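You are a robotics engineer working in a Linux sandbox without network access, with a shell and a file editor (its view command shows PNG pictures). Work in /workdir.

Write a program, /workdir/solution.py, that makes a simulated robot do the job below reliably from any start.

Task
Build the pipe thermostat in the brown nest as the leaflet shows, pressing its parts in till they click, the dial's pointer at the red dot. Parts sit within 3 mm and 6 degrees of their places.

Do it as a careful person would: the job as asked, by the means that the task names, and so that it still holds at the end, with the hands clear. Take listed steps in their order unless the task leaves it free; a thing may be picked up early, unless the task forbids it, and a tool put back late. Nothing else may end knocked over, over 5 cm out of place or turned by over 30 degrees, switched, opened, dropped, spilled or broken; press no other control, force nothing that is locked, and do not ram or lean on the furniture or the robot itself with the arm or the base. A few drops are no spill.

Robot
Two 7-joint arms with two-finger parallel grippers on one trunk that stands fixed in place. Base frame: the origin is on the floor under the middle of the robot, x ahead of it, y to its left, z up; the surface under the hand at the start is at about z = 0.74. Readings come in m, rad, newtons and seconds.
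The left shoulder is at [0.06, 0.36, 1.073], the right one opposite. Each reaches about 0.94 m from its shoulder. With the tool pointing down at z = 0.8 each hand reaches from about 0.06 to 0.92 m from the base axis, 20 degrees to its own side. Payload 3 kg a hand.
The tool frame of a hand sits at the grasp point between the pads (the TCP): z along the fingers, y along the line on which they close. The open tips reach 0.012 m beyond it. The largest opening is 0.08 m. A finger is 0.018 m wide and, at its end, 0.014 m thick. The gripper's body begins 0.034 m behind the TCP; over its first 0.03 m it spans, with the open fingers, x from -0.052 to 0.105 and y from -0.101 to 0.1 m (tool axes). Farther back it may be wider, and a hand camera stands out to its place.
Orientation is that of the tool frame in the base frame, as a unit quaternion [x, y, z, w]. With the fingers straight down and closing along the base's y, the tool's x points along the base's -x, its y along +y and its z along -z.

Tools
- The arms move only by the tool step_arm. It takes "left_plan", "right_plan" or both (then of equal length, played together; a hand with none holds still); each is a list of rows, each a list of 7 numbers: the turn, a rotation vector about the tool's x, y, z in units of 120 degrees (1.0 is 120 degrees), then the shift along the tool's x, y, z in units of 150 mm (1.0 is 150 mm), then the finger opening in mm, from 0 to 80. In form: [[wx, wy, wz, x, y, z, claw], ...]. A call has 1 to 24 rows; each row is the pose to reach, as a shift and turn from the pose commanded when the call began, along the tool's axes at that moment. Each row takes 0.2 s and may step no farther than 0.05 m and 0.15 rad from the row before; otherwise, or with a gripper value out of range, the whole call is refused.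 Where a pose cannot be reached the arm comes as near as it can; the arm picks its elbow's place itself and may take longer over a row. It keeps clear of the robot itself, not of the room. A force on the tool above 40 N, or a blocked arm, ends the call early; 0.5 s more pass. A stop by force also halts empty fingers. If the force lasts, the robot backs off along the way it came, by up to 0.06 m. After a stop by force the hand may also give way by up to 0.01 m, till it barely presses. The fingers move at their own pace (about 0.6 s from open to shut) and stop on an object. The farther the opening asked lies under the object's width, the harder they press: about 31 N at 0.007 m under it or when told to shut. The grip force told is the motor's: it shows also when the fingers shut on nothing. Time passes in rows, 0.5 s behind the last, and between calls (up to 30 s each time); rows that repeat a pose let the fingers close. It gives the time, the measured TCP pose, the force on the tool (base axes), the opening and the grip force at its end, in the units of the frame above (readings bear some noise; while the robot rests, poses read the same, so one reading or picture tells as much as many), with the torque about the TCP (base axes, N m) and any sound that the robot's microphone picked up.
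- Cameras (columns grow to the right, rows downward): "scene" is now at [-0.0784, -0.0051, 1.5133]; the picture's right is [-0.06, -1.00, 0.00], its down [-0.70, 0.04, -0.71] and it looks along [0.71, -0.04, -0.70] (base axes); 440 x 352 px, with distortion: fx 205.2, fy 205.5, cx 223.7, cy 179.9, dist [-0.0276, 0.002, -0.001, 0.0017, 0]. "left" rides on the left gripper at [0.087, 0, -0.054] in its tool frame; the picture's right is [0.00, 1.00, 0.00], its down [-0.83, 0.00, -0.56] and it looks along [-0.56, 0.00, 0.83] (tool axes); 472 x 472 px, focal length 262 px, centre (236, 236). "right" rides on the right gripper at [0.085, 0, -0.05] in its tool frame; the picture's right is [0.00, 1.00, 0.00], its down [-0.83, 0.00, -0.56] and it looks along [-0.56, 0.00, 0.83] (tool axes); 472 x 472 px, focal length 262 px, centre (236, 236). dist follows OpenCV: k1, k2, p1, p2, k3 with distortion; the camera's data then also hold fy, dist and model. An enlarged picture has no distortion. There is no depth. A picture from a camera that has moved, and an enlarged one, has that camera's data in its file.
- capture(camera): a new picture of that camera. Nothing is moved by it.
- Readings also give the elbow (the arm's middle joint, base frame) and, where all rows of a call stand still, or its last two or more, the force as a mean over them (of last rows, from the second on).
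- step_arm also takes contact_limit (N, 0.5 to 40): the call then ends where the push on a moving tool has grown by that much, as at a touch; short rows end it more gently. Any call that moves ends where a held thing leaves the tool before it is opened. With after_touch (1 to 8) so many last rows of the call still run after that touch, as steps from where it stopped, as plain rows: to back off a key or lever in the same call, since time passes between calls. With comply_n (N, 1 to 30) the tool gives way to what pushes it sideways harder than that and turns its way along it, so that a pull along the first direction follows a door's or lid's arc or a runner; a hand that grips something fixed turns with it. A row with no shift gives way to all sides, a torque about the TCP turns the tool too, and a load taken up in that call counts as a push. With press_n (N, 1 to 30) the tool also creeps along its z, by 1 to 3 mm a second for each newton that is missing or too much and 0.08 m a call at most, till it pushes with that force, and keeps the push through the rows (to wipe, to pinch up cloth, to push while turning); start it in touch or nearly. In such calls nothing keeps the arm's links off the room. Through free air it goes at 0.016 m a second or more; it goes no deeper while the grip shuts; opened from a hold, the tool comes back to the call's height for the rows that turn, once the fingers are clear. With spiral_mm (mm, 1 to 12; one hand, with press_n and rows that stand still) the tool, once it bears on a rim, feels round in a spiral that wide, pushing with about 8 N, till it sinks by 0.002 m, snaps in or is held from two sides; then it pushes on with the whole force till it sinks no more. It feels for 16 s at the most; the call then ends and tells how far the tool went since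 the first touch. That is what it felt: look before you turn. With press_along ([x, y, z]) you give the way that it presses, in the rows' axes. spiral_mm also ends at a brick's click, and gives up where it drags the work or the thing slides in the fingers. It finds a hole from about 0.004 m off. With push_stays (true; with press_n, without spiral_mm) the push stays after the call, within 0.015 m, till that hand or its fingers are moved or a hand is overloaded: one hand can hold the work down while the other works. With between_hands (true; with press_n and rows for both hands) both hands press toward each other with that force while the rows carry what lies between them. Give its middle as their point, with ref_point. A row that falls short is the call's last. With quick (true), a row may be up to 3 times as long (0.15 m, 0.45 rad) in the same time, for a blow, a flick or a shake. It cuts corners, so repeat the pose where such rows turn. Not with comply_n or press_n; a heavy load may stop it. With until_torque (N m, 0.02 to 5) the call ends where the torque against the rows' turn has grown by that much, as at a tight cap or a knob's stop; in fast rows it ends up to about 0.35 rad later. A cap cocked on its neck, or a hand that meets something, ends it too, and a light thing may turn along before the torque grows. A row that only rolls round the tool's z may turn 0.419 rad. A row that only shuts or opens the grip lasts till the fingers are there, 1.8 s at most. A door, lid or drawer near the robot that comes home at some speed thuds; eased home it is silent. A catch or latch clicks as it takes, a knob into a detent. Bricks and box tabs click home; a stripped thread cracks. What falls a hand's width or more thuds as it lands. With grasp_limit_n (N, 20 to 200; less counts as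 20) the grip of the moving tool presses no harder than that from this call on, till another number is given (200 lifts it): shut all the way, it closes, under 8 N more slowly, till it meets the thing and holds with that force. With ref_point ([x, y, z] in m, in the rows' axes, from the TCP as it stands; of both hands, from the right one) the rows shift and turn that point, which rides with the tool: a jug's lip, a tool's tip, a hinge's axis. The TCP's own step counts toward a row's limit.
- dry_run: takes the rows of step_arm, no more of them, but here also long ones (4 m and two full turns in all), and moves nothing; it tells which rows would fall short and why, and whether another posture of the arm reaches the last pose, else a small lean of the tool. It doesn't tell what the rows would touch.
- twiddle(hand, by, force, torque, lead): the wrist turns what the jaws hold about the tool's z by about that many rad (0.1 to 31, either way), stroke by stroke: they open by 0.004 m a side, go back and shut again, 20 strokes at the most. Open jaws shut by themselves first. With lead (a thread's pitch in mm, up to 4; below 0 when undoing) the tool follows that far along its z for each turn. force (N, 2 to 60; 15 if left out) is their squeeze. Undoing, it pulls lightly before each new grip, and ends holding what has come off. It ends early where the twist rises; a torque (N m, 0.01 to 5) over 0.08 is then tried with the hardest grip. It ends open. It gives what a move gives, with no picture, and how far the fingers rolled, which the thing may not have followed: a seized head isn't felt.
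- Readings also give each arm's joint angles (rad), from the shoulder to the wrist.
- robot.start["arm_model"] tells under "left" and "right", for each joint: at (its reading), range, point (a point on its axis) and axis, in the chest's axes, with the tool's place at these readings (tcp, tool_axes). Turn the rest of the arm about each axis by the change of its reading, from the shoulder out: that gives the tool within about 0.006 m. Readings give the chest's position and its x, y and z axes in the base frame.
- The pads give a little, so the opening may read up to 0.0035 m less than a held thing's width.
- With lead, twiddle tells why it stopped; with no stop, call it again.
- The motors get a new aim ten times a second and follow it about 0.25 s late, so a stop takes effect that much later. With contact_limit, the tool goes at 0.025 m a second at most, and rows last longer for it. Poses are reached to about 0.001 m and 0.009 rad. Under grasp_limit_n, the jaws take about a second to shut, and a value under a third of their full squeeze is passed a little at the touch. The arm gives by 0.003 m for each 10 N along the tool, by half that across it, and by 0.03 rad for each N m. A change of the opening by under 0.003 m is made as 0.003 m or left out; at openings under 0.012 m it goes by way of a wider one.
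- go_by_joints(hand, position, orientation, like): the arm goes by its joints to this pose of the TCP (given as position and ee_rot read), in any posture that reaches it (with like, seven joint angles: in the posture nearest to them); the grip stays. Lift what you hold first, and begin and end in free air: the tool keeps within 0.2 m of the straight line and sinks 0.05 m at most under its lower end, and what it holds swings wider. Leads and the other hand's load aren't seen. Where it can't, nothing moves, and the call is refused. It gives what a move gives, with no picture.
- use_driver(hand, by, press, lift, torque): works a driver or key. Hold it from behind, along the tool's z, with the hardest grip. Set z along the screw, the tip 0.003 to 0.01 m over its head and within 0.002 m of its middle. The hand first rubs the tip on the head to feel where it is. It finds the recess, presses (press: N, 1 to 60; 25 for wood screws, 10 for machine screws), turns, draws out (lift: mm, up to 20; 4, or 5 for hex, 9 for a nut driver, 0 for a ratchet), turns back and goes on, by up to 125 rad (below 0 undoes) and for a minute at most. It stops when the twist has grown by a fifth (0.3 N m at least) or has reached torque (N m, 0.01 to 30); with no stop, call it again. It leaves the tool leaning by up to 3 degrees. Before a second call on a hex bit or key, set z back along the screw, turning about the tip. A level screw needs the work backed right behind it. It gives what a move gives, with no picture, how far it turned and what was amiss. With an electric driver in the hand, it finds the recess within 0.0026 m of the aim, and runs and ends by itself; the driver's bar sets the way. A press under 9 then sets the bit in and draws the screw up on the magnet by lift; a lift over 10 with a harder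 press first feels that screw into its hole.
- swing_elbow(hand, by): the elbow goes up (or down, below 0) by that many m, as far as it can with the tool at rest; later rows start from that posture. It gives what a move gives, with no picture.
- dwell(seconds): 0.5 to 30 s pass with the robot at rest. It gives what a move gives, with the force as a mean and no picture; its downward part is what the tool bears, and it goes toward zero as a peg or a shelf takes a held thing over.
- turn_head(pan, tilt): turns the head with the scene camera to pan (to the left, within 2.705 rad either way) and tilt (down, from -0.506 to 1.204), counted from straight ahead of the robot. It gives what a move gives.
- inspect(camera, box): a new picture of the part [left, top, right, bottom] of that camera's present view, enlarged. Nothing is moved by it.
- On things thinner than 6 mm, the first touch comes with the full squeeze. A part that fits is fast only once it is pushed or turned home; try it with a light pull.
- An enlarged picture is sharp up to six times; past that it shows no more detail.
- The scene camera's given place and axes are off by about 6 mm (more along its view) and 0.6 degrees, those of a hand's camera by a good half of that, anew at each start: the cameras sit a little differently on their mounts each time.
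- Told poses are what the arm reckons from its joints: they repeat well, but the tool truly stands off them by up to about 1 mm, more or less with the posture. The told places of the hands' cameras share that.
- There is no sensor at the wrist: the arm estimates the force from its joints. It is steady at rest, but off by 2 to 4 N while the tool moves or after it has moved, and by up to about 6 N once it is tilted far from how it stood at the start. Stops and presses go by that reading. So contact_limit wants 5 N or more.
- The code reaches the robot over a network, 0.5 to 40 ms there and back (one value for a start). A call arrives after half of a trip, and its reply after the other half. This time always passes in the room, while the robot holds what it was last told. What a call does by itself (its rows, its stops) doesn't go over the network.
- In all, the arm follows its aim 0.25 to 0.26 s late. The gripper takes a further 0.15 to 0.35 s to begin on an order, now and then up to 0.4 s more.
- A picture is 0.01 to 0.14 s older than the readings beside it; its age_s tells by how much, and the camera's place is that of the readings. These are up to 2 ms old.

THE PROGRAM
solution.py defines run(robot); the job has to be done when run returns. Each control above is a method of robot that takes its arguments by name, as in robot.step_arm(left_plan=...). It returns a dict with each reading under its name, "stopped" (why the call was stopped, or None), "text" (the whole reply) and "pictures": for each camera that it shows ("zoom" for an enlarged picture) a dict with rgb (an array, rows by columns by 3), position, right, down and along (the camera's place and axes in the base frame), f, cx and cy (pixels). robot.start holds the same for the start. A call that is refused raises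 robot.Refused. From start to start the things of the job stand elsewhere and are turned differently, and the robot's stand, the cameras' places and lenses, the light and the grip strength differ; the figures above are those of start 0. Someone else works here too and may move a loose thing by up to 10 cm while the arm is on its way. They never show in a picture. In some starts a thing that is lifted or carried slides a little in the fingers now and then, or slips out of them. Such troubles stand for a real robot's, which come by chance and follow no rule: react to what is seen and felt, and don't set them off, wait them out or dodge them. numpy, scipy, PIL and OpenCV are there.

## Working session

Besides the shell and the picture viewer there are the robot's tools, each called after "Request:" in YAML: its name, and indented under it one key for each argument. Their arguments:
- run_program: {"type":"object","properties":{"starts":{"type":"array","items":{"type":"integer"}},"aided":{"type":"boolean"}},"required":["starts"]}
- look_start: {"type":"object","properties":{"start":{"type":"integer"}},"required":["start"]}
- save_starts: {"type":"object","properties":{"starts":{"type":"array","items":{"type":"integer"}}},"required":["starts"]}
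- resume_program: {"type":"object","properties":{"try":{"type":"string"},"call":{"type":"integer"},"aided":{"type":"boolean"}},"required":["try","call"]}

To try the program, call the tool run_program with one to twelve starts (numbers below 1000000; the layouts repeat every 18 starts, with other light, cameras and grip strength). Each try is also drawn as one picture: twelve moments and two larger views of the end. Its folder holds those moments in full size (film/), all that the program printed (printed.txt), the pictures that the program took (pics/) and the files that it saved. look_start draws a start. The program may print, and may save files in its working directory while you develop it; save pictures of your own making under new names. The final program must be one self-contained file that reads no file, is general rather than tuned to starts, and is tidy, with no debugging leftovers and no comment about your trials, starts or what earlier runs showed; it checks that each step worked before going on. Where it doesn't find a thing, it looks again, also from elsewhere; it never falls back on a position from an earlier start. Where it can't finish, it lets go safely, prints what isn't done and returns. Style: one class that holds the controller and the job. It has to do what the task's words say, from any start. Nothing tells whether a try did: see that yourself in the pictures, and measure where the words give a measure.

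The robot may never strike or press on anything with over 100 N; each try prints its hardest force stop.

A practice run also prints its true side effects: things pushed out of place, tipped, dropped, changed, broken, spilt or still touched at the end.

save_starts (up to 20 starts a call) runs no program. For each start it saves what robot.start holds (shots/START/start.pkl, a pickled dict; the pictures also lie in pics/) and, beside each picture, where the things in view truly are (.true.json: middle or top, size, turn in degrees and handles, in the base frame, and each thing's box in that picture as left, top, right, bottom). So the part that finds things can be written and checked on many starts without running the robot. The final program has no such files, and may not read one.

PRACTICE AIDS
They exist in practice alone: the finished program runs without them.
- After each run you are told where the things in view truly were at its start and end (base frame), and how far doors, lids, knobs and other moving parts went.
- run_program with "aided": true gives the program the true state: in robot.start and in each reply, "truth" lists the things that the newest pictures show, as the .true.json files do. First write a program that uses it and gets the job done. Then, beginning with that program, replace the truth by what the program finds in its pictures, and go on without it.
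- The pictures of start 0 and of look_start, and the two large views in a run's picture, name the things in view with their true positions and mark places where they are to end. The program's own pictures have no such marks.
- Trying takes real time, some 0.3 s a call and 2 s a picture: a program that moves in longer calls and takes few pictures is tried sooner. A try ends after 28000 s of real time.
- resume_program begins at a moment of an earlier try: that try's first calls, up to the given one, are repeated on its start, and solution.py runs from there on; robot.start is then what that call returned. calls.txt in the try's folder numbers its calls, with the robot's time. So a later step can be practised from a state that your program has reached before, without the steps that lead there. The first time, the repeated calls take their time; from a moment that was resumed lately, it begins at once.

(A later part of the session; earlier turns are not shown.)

View /workdir/view/m.png

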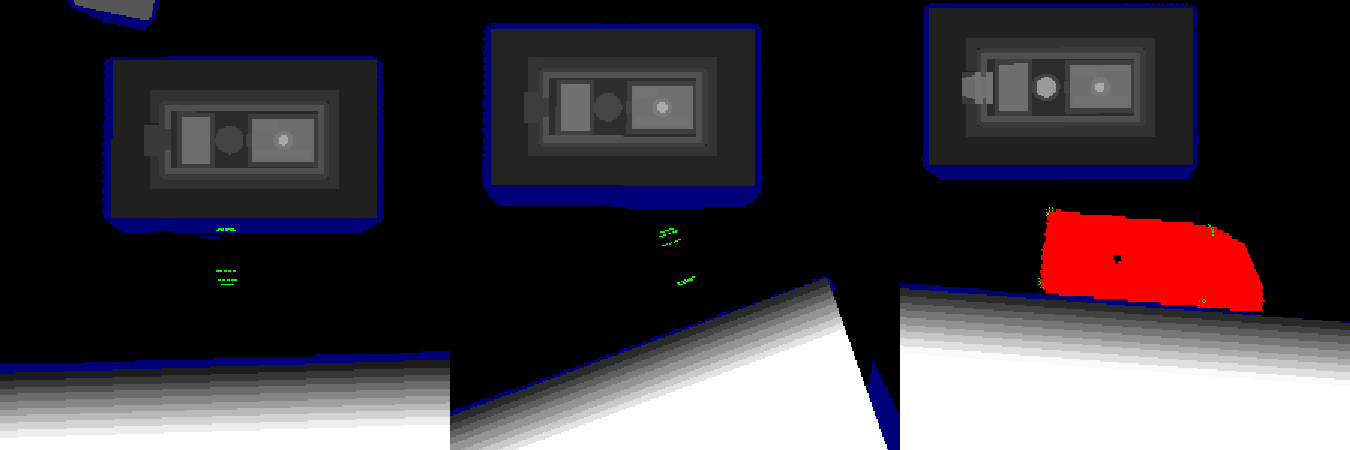

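```bash
cd /workdir; ls; wc -l src/*.py; ls dev; cat dev/build.py
```

```text
dev
grid.py
kin0.py
lib0.py
mont.py
ortho.py
pics
runs
shots
solution.py
src
src_v1
src_v2
start0
view
  287 src/a_geom.py
  156 src/a_parts.py
   53 src/b_init.py
  166 src/c_vision.py
  137 src/d_arm.py
   89 src/e_world.py
  209 src/f_survey.py
  155 src/g_plan.py
  292 src/h_job.py
 1544 total
all.pkl
build.py
dims.pkl
dims.py
drops.py
ed.py
exp1.py
exp2.py
exp3.py
exp4.py
exp5.py
exp6.py
fit_all.py
fit_pad.py
init.pkl
init.py
inject.py
lg.sh
lib.py
mounts.pkl
orth.py
p1.py
p2.py
p3.py
p4.py
p5.py
p6.py
p7.py
padfit.py
padfit2.py
pm.py
pm2.py
proxy.py
pv.py
rect.py
resume.py
show.py
show2.py
sumr.py
t_block.py
t_block2.py
t_cal.py
t_cal2.py
t_cal3.py
t_col.py
t_cov.py
t_grips.py
t_hunt.py
t_ik.py
t_leaf.py
t_none.py
t_plan.py
t_rough.py
t_rough2.py
t_scan.py
t_slid.py
t_trav.py
import sys,os
W='/workdir/'
names=sorted(f for f in os.listdir(W+'src') if f.endswith('.py'))
out=''
for n in names:
    out+=('\n\n' if n=='b_init.py' else '\n' if n>'b_init.py' else '')+open(W+'src/'+n).read()
for e in sys.argv[1:]:
    if e=='final': out+='\n\ndef run(robot):\n    ThermostatBuilder(robot).build()\n'
    else: out+=open(W+'dev/'+e+'.py').read()
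compile(out,'s','exec'); open(W+'solution.py','w').write(out); print(len(out.split('\n')),'lines')
```

```bash
cd /workdir; cat src/a_geom.py src/a_parts.py src/b_init.py
```

```text
"""Builds the pipe thermostat in its nest.

Every part is known by its shape.  The hand cameras fit these shapes to what they see, a planner
picks grips that the arms can reach, and each part is pressed home and checked before the next.
Lengths are in metres, except in the shapes and grips, which are given in millimetres.
"""
from itertools import product
from types import SimpleNamespace as Record

import cv2
import numpy as np
from scipy.spatial.transform import Rotation

MM = 0.001
DEG = np.pi / 180
X, Y, Z = np.eye(3)
HANDS = ("left", "right")
SIDES = (-1, 1)
TABLE_Z = 0.74
MAP_CORNER, MAP_SIZE = np.array([0.2, -0.8]), (1100, 1600)  # the map of the bench has cells of 1 mm
UNSEEN, BEHIND, CLUTTER, BARE = range(4)  # what the pictures tell of a cell
COLOURS = {"table": (110, 150, 130), "black": (42, 43, 47), "white": (195, 198, 192), "brown": (88, 62, 50),
           "nest": (140, 88, 62), "orange": (200, 112, 52), "brass": (150, 132, 50), "red": (180, 60, 60),
           "steel": (135, 145, 148)}


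# ---------------------------------------------------------------------------------- poses

def pose(shift=(0, 0, 0), turn=(0, 0, 0)):
    """The 4 x 4 pose with this shift and this rotation vector or matrix."""
    result = np.eye(4)
    turn = np.array(turn, float)
    result[:3, :3] = turn if turn.ndim == 2 else Rotation.from_rotvec(turn).as_matrix()
    result[:3, 3] = shift
    return result


def inverse(t):
    return pose(-t[:3, :3].T @ t[:3, 3], t[:3, :3].T)


def moved(t, points):
    return np.asarray(points) @ t[:3, :3].T + t[:3, 3]


def carried(poses, points):
    """The points as each of many poses carries them."""
    return points @ poses[:, :3, :3].transpose(0, 2, 1) + poses[:, None, :3, 3]


def raised(t, height):
    return pose(Z * height) @ t


def twist(t):
    """Shift and rotation vector of a pose, as six numbers."""
    return np.r_[t[:3, 3], Rotation.from_matrix(t[:3, :3]).as_rotvec()]


def close(first, second, distance, angle):
    apart = twist(inverse(first) @ second)
    return np.linalg.norm(apart[:3]) < distance and np.linalg.norm(apart[3:]) < angle


def unit(vectors):
    return vectors / (np.linalg.norm(vectors, axis=-1, keepdims=True) + 1e-12)


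# --------------------------------------------------------------------------------- shapes

def loft(rings, colour, rounding=0.0):
    """A convex body through rings of corners: its corners, face planes and edges."""
    rings = np.array(rings, float) * MM
    count, size = rings.shape[:2]
    corners = rings.reshape(-1, 3)
    index = np.arange(count * size).reshape(count, size)
    faces = [index[0], index[-1]] + [index[[k, k, k + 1, k + 1], [i, (i + 1) % size, (i + 1) % size, i]]
                                     for k in range(count - 1) for i in range(size)]
    planes, sides = [], {}
    for face in faces:
        ring = corners[face] - corners[face].mean(0)
        normal = np.cross(ring, np.roll(ring, -1, 0)).sum(0)
        normal /= np.linalg.norm(normal) * np.sign(normal @ (corners[face].mean(0) - corners.mean(0)))
        planes.append(np.r_[normal, -normal @ corners[face].mean(0)])
        for a, b in zip(face, np.roll(face, -1)):
            sides.setdefault((min(a, b), max(a, b)), []).append(normal)
    edges = [(corners[a], corners[b], *normals) for (a, b), normals in sides.items()]
    return Record(corners=corners, planes=np.array(planes), edges=edges, colour=colour, under=None,
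                  rounding=rounding * MM)


def decal(outline, normal, colour, under):
    """A flat patch of one colour on a face of another."""
    corners = np.array(outline, float) * MM
    edges = [(a, b, normal, unit(np.cross(b - a, normal)) * np.sign(np.cross(b - a, normal) @ (a - corners.mean(0))))
             for a, b in zip(corners, np.roll(corners, -1, 0))]
    return Record(corners=corners, planes=None, edges=edges, colour=colour, under=under, rounding=0.0)


def screen(body):
    """A body that hides things, but whose own edges are not looked for."""
    body.edges = []
    return body


def rectangle(a0, a1, b0, b1, level, axis=2, radius=0.0):
    """Outline across an axis; a and b are the other two axes in their order."""
    outline = np.array([(a1, b1), (a0, b1), (a0, b0), (a1, b0)], float)
    if radius:
        angles = (np.arange(4)[:, None] + np.linspace(0, 1, 4)) * np.pi / 2
        centres = outline - radius * np.sign(outline - outline.mean(0))
        outline = (centres[:, None] + radius * np.stack([np.cos(angles), np.sin(angles)], -1)).reshape(-1, 2)
    return np.insert(outline, axis, level, axis=1)


def circle(a, b, radius, level, axis=2, sides=24):
    angles = np.arange(sides) * 2 * np.pi / sides
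    return np.insert(np.c_[a + radius * np.cos(angles), b + radius * np.sin(angles)], axis, level, axis=1)


def box(x0, x1, y0, y1, z0, z1, colour, rounding=0.0, radius=0.0):
    return loft([rectangle(x0, x1, y0, y1, z, 2, radius) for z in (z0, z1)], colour, rounding)


def lathe(profile, colour, a=0.0, b=0.0, axis=2):
    return loft([circle(a, b, radius, level, axis) for radius, level in profile], colour)


def rail(axis, start, end, profile, colour):
    """A bar along x or y with a cross-section of (sideways, height) corners."""
    return loft([np.insert(np.array(profile, float), axis, level, axis=1) for level in (start, end)], colour)


def fence(x, half_x, half_y, thick, z0, z1, bevel, colour, gap=0.0, outward=False):
    """Four bevelled walls round a pocket; the wall at +x may have a gap."""
    def section(inner, side):
        inside, outside = inner, inner + side * thick
        if outward:
            inside, outside, side = outside, inside, -side
        return [(inside, z0), (outside, z0), (outside, z1), (inside + side * bevel, z1), (inside, z1 - bevel)]

    wide = half_y + thick
    ends = [(-wide, -gap), (gap, wide)] if gap else [(-wide, wide)]
    return ([rail(0, x - half_x, x + half_x, section(side * half_y, side), colour) for side in SIDES]
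            + [rail(1, -wide, wide, section(x - half_x, -1), colour)]
            + [rail(1, a, b, section(x + half_x, 1), colour) for a, b in ends])


def depth_in(body, points):
    """How deep each point lies in a convex body; below zero outside it."""
    return -(points @ body.planes[:, :3].T + body.planes[:, 3]).max(-1)


def shape(pieces, spacing, backdrop="table"):
    """Joins bodies and decals into one shape with sample points along the edges that lie bare."""
    names = list(COLOURS)
    bodies = [piece for piece in pieces if piece.planes is not None]
    table = []
    for piece in pieces:
        rows = []
        for a, b, first, second in piece.edges:
            count = max(1, int(np.linalg.norm(b - a) / (spacing * MM) + 0.41))
            tail = [*unit(b - a), *first, *second, piece.rounding, names.index(piece.colour),
                    names.index(piece.under) if piece.under else -1]
            rows += [[*(a + (b - a) * (k + 0.5) / count), *tail] for k in range(count)]
        rows = np.reshape(rows, (-1, 15))
        for body in bodies:
            if piece.under is None and body is not piece and body.colour == piece.colour:
                for out, back in ((slice(6, 9), slice(9, 12)), (slice(9, 12), slice(6, 9))):
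                    aside = unit(rows[:, back] - rows[:, out] * (rows[:, out] * rows[:, back]).sum(1, keepdims=True))
                    rows = rows[depth_in(body, rows[:, :3] + 0.02 * MM * (rows[:, out] - 4 * aside)) < 0]
        table.append(rows)
    rows = np.vstack(table)
    corners = np.vstack([body.corners for body in bodies])
    centre = np.average([body.corners.mean(0) for body in bodies], 0, [np.ptp(body.corners, 0).prod() for body in bodies])
    return Record(points=rows[:, :3], along=rows[:, 3:6], first=rows[:, 6:9], second=rows[:, 9:12],
                  rounding=rows[:, 12], colour=rows[:, 13].astype(int), under=rows[:, 14].astype(int),
                  bodies=bodies, planes=np.vstack([body.planes for body in bodies]),
                  starts=np.cumsum([0] + [len(body.planes) for body in bodies[:-1]]),
                  body_colours=np.array([names.index(body.colour) for body in bodies]),
                  backdrop=names.index(backdrop), corners=corners, low=corners.min(0), high=corners.max(0),
                  middle=(corners.min(0) + corners.max(0)) / 2, centre=centre,
                  radius=np.linalg.norm(np.ptp(corners, axis=0)) / 2)


def cast(things, eye, targets):
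    """Distance from the eye to the first body on the ray through each target, and that body's colour."""
    rays = unit(targets - eye)
    depth, colour = np.full(len(rays), np.inf), np.zeros(len(rays), int)
    for form, place in things:
        near = np.flatnonzero(np.linalg.norm(np.cross(rays, moved(place, form.middle) - eye), axis=1) < form.radius)
        offset = (moved(inverse(place), eye) @ form.planes[:, :3].T + form.planes[:, 3])[None]
        slope = rays[near] @ place[:3, :3] @ form.planes[:, :3].T
        slope[np.abs(slope) < 1e-9] = 1e-9
        crossing = -offset / slope
        enter = np.maximum.reduceat(np.where(slope < 0, crossing, -np.inf), form.starts, axis=1)
        leave = np.minimum.reduceat(np.where(slope > 0, crossing, np.inf), form.starts, axis=1)
        enter[(enter > leave) | (enter < 0)] = np.inf
        nearer = enter.min(1) < depth[near]
        depth[near[nearer]], colour[near[nearer]] = enter.min(1)[nearer], form.body_colours[enter.argmin(1)][nearer]
    return depth, colour


def project(view, points):
    local = moved(inverse(view.pose), points)
    return view.centre + view.f * local[..., :2] / np.maximum(local[..., 2:], 1e-3)


def on_level(view, pixels, z):
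    """Where the rays through these pixels meet the level z."""
    rays = np.insert((np.asarray(pixels, float) - view.centre) / view.f, 2, 1.0, axis=-1) @ view.pose[:3, :3].T
    return view.pose[:3, 3] + rays * (z - view.pose[2, 3]) / np.minimum(rays[..., 2:], -1e-3)


def silhouette(things, view, margin=0):
    """The pixels that these things cover in a view."""
    mask = np.zeros(view.rgb.shape[:2], np.uint8)
    for form, place in things:
        for body in form.bodies:
            pixels = np.clip(project(view, moved(place, body.corners)), -2e4, 2e4)
            cv2.fillConvexPoly(mask, cv2.convexHull(np.round(pixels).astype(np.int32)), 1)
    return widened(mask, margin) > 0


def widened(image, radius):
    return cv2.dilate(image, cv2.getStructuringElement(cv2.MORPH_ELLIPSE, (2 * int(radius) + 1,) * 2))


def map_grid():
    return np.moveaxis(np.mgrid[:MAP_SIZE[0], :MAP_SIZE[1]], 0, -1) * MM + MAP_CORNER


def cells(points):
    """The cells of the bench's map that these points lie over."""
    index = np.clip(((points[..., :2] - MAP_CORNER) / MM + 0.5).astype(np.int32), 0, np.array(MAP_SIZE) - 1)
    return index[..., 0], index[..., 1]


def resting(form, turn, where, yaw):
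    """The pose of a shape that lies on the bench, turned so, with its middle over a point."""
    place = pose(turn=Z * yaw) @ pose(turn=turn)
    middle = moved(place, form.middle)
    return pose([where[0] - middle[0], where[1] - middle[1], TABLE_Z - moved(place, form.corners)[:, 2].min()]) @ place


def tumbles(form, where):
    """Poses of a shape with its centre at a point, turned every way in steps of some 15 degrees."""
    angles = [(yaw * DEG, np.arccos(1 - (k + 0.5) / 70), 2.4 * k) for k in range(140) for yaw in range(0, 360, 15)]
    return [pose(where, turn) @ pose(-form.centre) for turn in Rotation.from_euler("ZYZ", angles).as_matrix()]


def lattice(*counts):
    """All points with whole coordinates of up to these counts either way."""
    return np.moveaxis(np.mgrid[tuple(slice(-count, count + 1) for count in counts)], 0, -1).reshape(-1, len(counts))


def patches(mask):
    """The connected patches of a mask that are more than specks, the largest first."""
    _, labels, stats, _ = cv2.connectedComponentsWithStats(
        cv2.morphologyEx(mask.astype(np.uint8), cv2.MORPH_OPEN, np.ones((3, 3))))
    return [labels == k for k in 1 + np.argsort(-stats[1:, 4]) if stats[k, 4] >= 25]


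def extent(points):
    """The middle of some points, and how far they spread from it."""
    where = (points.min(0) + points.max(0)) / 2
    return where, np.linalg.norm(points - where, axis=1).max()


def sampled(view, points):
    """The colours that a view shows at a table of points."""
    return cv2.remap(view.rgb, project(view, points).astype(np.float32), None, cv2.INTER_LINEAR,
                     borderMode=cv2.BORDER_REPLICATE)


def tones(rgb):
    """Brightness, redness and yellowness on a log scale, so that steps do not depend on the light."""
    r, g, b = np.moveaxis(np.log(np.asarray(rgb, np.float32) + 18), -1, 0)
    return np.stack([(r + g + b) / 3, 2.5 * (r - g), 1.2 * (g - b)], -1)


def shades(tone):
    """Sorts tones, taken relative to the table's, into table (0), dark (1), light (2) and brown (3)."""
    return np.select([tone[..., 1] < 0.25, tone[..., 1] > 0.9, tone[..., 0] > 0], [0, 3, 2], 1)


TONES = tones(list(COLOURS.values()))


# ------------------------------------------------------------------------------ the things

def nest_shape():
    screws = [decal(circle(81 * a, 45 * b, 3.95, 10.4, sides=12), Z, "steel", "nest") for a in SIDES for b in SIDES]
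    return shape([box(-87.7, 87.7, -51.8, 51.8, 0, 10, "nest", 0.8), *screws,
                  *fence(0, 56.4, 26.4, 6.1, 10, 16, 2, "nest", 11)], 2.0)


def leaflet_shape():
    return shape([box(0, 5, -210, 210, z, z + 9.9, "white") for z in np.arange(30) * 9.9], 6.0)


def base_shape():
    def flank(z):
        return np.vstack([rectangle(-56, 56, -26, 26, z, 2, 3.8)[:8], [(-56, 19.7, z), (56, 19.7, z)]])

    return shape([box(-56, 56, -26, 26, 0, 4, "black", radius=3.8), box(55, 66, -10, 10, 0, 9, "black", 0.8),
                  *[loft([flank(z) * (1, side, 1) for z in (4, 9)], "black") for side in SIDES],
                  *[box(49.7 * side, 56 * side, -19.7, 19.7, 4, 9, "black") for side in SIDES],
                  *fence(0, 49.7, 19.7, 3, 9, 16, 1.2, "black", 7.2, outward=True),
                  *fence(-26, 20.3, 14.3, 2.8, 4, 10, 1.5, "black", 4.4), *fence(32, 9.3, 15.3, 2.8, 4, 10, 1.5, "black"),
                  lathe([(8.9, 4), (8.9, 12)], "black", 10),
                  decal(rectangle(-42.1, -9.9, -10.1, 10.1, 4.1), Z, "orange", "black")], 1.5)


def switch_shape():
    tabs = [decal(rectangle(4.7 * side, 11 * side, 11, 19, 20.2, 0), X, "brass", "brown") for side in SIDES]
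    return shape([box(-20, 20, -14, 14, 0, 22, "brown", 1), box(19, 24, -3.9, 3.9, 0, 8, "brown", 0.5), *tabs,
                  box(-18, 18, 7, 12.6, 22, 23, "steel"), box(3, 18, -12.6, -7, 22, 23, "orange"),
                  lathe([(6, 22), (6, 25.1), (5.1, 26)], "brass"), lathe([(2.8, 26), (2.8, 41), (1.9, 42)], "brass")], 0.8)


def terminal_shape():
    marks = []
    for side in SIDES:
        for y in (-10, 0, 10):
            marks += [decal(rectangle(y - 2.65, y + 2.65, 9.7, 15, 9.05 * side, 0), side * X, "black", "white"),
                      decal(circle(4.6 * side, y, 2.8, 22.3, sides=12), Z, "brass", "white")]
    return shape([box(-9, 9, -15, 15, 0, 22, "white", 0.8), *marks], 0.8)


def pilot_shape():
    return shape([lathe([(4.95, 0), (6.05, 1.1), (6.05, 28)], "white"),
                  lathe([(6.05, 28), (6.05, 34.15), (3.9, 36.6)], "orange")], 0.8)


def grommet_shape():
    return shape([*[box(2 * side, 5.2 * side, -10, 10, 0, 18.8, "black", 1) for side in SIDES],
                  box(-2, 2, -6.7, 6.7, 0, 17.7, "black"), lathe([(7.85, 5.2), (5.3, 14)], "black", 0, 8.4, 0)], 0.7)


def cover_shape():
    return shape([box(-56, 56, -26, 26, 0, 28, "white", radius=3.8), decal(circle(-26, 0, 4.9, 28), Z, "black", "white"),
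                  decal(circle(10, 0, 6.9, 28), Z, "black", "white"),
                  decal(circle(-26, 21, 2.4, 28, sides=12), Z, "red", "white")], 1.5)


def dial_shape():
    return shape([lathe([(15.75, 0), (15.75, 14.05), (14.8, 15.25)], "black"),
                  decal(rectangle(-1.26, 1.26, 1.9, 14.65, 15.35), Z, "white", "black")], 0.7)


def finger_shape(opening):
    """The two grooved pads and the fingers behind them, in the tool's frame."""
    tip = [(4.43 + 4.35 * np.cos(a), 7.37 + 4.35 * np.sin(a)) for a in np.linspace(0, np.pi / 2, 4)]
    outline = [(8.78, -5.8), *tip, *[(-x, z) for x, z in tip[::-1]], (-8.78, -5.8)]

    def ring(corners, y, mirror=1):
        return np.insert(np.array(corners) * (mirror, 1), 1, side * (opening / MM / 2 + y), axis=1)

    def quarters(groove):
        return ([(8.78, 3 + groove), *tip, (groove, 11.72), (groove, 3 + groove)],
                [(8.78, 3 - groove), (8.78, -5.8), (groove, -5.8), (groove, 3 - groove)])

    def band(z, inner, outer, half):
        return rectangle(-half, half, side * (opening / MM / 2 + inner), side * (opening / MM / 2 + outer), z)

    pieces = []
    for side in SIDES:
        pieces += [loft([ring(face, 0, mirror), ring(foot, 1.54, mirror)], "black")
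                   for face, foot in zip(quarters(2.2), quarters(0)) for mirror in SIDES]
        pieces += [loft([ring(outline, 1.54), ring(outline, 9.5)], "black"),
                   screen(loft([ring(outline, 9.5), ring(outline, 14.3)], "steel")),
                   screen(loft([band(-5.8, 8.5, 16, 8.8), band(-24, 17, 28, 10.5)], "black")),
                   screen(loft([band(-24, 8, 28, 10.5), band(-36, 0, 28, 10.5)], "steel"))]
    return shape(pieces, 0.7, backdrop="steel")


def hand_points(width, gap):
    """Points over the hand that opens by a gap on each side of a width: fine on the fingers, coarse on its body."""
    def block(xs, ys, zs):
        return np.stack(np.meshgrid(xs, ys, zs), -1).reshape(-1, 3)

    tip = [(8.8, z) for z in (-6, -3, 0, 3, 6)] + [(8.6, 8.8), (7.5, 10.6), (5.5, 11.8), (3, 12), (1, 12)]
    finger = [(x * side, y, z) for x, z in tip for side in SIDES for y in np.linspace(0.8, 14.3 + gap, 7)]
    for z, inner, outer in ((-9, 9, 18), (-13, 11, 21), (-18, 13, 24), (-24, 8, 28), (-30, 2, 28)):
        finger += list(block((-10.5, -3.5, 3.5, 10.5), np.linspace(inner, outer + gap, 4), z))
    finger = np.array(finger) + Y * width / 2
    across = np.linspace(-102, 102, 21)
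    body = [block((-22, -11, 0, 11, 22), across, -34), block((-29, 29), across, (-50, -70, -95)),
            block((-14, 0, 14), (-102, 102), (-50, -70, -95)), block((-52, -42, -32), (-18, -6, 6, 18), (-45, -60, -90)),
            *[block(x, (-21, -10, 0, 10, 21), z) for x, z in ((94, -48.6), (86, -54), (78, -59), (102, -61), (111, -74),
                                                               (95, -90), (64, -66), (50, -66), (38, -66))]]
    return Record(fine=np.vstack([finger, finger * (1, -1, 1)]) * MM, coarse=np.vstack(body) * MM)


def grips_of(form, holds, gap):
    """All tool poses on a part for its holds: closing axis, width, middle, how far back the pads may sit, a cost."""
    angles = (np.arange(4)[:, None] * 90 + [-35, -30, -25, -20, -10, 0, 10, 20, 25, 30, 35, 45]).ravel() * DEG
    groups = []
    for axis, width, middle, backs, *extra in holds:
        points, poses, costs = hand_points(width, gap), [], []
        own = np.vstack([points.fine, points.fine + Z * 1.2 * MM, points.coarse])
        start = unit(np.cross(axis, Z if abs(axis[2]) < 0.5 else X))
        for angle in angles:
            way = Rotation.from_rotvec(axis * angle).apply(start)
            for side in SIDES:
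                for back in backs:
                    poses.append(pose((np.array(middle) - way * (back + 3)) * MM,
                                      np.c_[np.cross(side * axis, way), side * axis, way]))
                    costs.append(0.03 * back + sum(extra))
        poses = np.array(poses)
        cloud = carried(poses, own)
        free = np.all([depth_in(body, cloud).max(1) < -0.3 * MM for body in form.bodies], axis=0)
        groups.append(Record(width=width * MM, opening=(width + 2 * gap) * MM, points=points, poses=poses[free],
                             costs=np.array(costs)[free]))
    return groups


def thing(name, form, ups, seat=(0, 0, 0), holds=(), symmetry=1, gap=3):
    """A thing of the job; ups are its own axes that can point up when it lies on the bench."""
    return Record(name=name, form=form, seat=pose(np.array(seat) * MM), grips=grips_of(form, holds, gap),
                  rests=[Rotation.align_vectors([Z], [up])[0].as_matrix() for up in ups],
                  alike=np.array([pose(turn=Z * 2 * np.pi * k / symmetry) for k in range(symmetry)]),
                  place=None, near=None, support=0.0, clicked=False, presses=0, home=False)


def part_list():
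    """The parts in the leaflet's order, with their seats in the nest's frame."""
    spokes = [np.array([np.cos(a), np.sin(a), 0]) for a in np.arange(12) * 15 * DEG]
    near, deep = range(0, 7, 2), range(2, 13, 2)
    return [
        thing("base shell", base_shape(), [Z], (0, 0, 10), [(Y, 45.4, (0, 0, 18.2), (1.6, 2.3, 3, 3.7))], gap=6),
        thing("switch", switch_shape(), [Y, Z, -Y, X], (-26, 0, 14),
              [(Y, 28, (0, 0, 12), deep), (X, 40, (0, 0, 14), deep), (X, 44, (2, 0, 6), near, 0.2),
               (Z, 22, (-15.8, 0, 11), near, 0.2), (X, 40, (0, 0, 19.5), (4, 6), 0.8)]),
        thing("terminal block", terminal_shape(), [X, Z, Y, -Z], (32, 0, 14),
              [(Y, 30, (0, 0, 11), deep), (X, 18, (0, 0, 11), range(2, 15, 2)), (Z, 22, (0, 0, 11), deep)], 2),
        thing("pilot light", pilot_shape(), [X, Z], (10, 0, 14),
              [(Y, 12, (0, 0, 22), deep), (Z, 36.6, (0, 0, 18.3), (4, 5, 6, 7))], 24),
        thing("grommet", grommet_shape(), [Z, X, Y, -Y, -Z], (51.2, 0, 19),
              [(Y, 20, (0, 0, 9.4), deep), (X, 19.2, (4.4, 0, 8.4), near), (Z, 18.8, (0, 0, 9.4), near)]),
        thing("cover", cover_shape(), [Z], (0, 0, 19), [(Y, 52, (0, 0, 16), deep)]),
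        thing("dial", dial_shape(), [Z], (-26, 0, 47.5), [(axis, 31.4, (0, 0, 8), (2, 4, 6)) for axis in spokes])]
STRETCHED = 0.6
OUTLOOKS = [("right", 0.69, 0.0, 1.03, 0), ("right", 0.69, -0.3, 1.03, 0), ("left", 0.69, 0.3, 1.03, 0),
            ("left", 0.74, 0.14, 1.04, 0), ("right", 0.74, -0.16, 1.04, 0), ("right", 0.66, -0.42, 1.0, -30),
            ("left", 0.62, 0.0, 0.94, 0), ("left", 0.66, 0.34, 0.98, 20)]
WALL_FROM_NEST = 0.555
FARTHEST = 0.97  # no hand reaches a part farther ahead
HOVER, LOW, ENTRY = 0.05, 0.021, 0.011
TAKING, LEAVING, CARRYING, SEATING, TIPPING = (Record(care=care, lean=lean, tilt=tilt * DEG) for care, lean, tilt in (
    (0.3, 0.6, 62), (0.3, 0.1, 62), (1.0, 0.1, 62), (3.0, 0.1, 62), (0.1, 0.1, 100)))
LYING = (0.005, 0.005, 0.001, 0.004, 0.004, 0.2)
HELD = (0.002, 0.0005, 0.001, 0.01, 0.08, 0.015)
SLID = (0.005, 0.0005, 0.005, 0.02, 0.25, 0.03)
FIXED = (0.002, 0.002, 0.001, 0.004, 0.004, 0.02)
NESTED = (0.0004, 0.0004, 0.0001, 0.001, 0.001, 0.004)
SEATED = (0.001, 0.001, 0.001, 0.02, 0.02, 0.1)
SPUN = (0.0003, 0.0003, 0.0003, 0.002, 0.002, 0.3)
SLIDES = [(0.88, 0.06, (-4, 0, 4), (-1, 4), (-12, 0, 12)),
          (0.6, 0.3, range(-15, 16, 5), range(-5, 21, 5), range(-60, 61, 15))]
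FALLEN = (0.01, 0.01, 0.01, 0.3, 0.3, 0.3)


def upright(yaw=0.0, tilt=0.0):
    """A tool pointing down; at yaw 0 its camera is on the robot's side, and a tilt raises the camera."""
    return pose(turn=Z * yaw) @ pose(turn=Y * (np.pi + tilt))


class ThermostatBuilder:
    def __init__(self, robot):
        self.robot = robot
        self.state = dict(robot.start)
        self.aim = {hand: self.tool(hand) for hand in HANDS}
        self.opening = {hand: 0.08 for hand in HANDS}
        self.shoulder = {hand: np.array(robot.start["arm_model"][hand]["point"][0][:2]) for hand in HANDS}
        self.lens = {}
        for hand in HANDS:
            picture = robot.start["pictures"][hand]
            axes = Rotation.from_matrix(np.c_[picture["right"], picture["down"], picture["along"]]).as_matrix()
            self.lens[hand] = Record(on_tool=inverse(self.tool(hand)) @ pose(picture["position"], axes), f=picture["f"],
                                     centre=np.array([picture["cx"], picture["cy"]]) - 0.5, size=len(picture["rgb"]),
                                     tint=np.zeros(3))

        self.nest = thing("nest", nest_shape(), [Z])
        self.leaflet = thing("leaflet", leaflet_shape(), [np.array([-np.sin(27 * DEG), 0, np.cos(27 * DEG)])])
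        self.parts = part_list()
        self.base, *_, self.cover, self.dial = self.parts
        self.frame = None  # the pose of what is being built; it has a little play in the nest
        self.front = None
        self.ground = np.full(MAP_SIZE, UNSEEN, np.uint8)
        self.clutter_height = 0.03
        self.strays = []  # patches on the bench that are no known thing
        self.load = None
        self.clicked = False
        self.chart()
```

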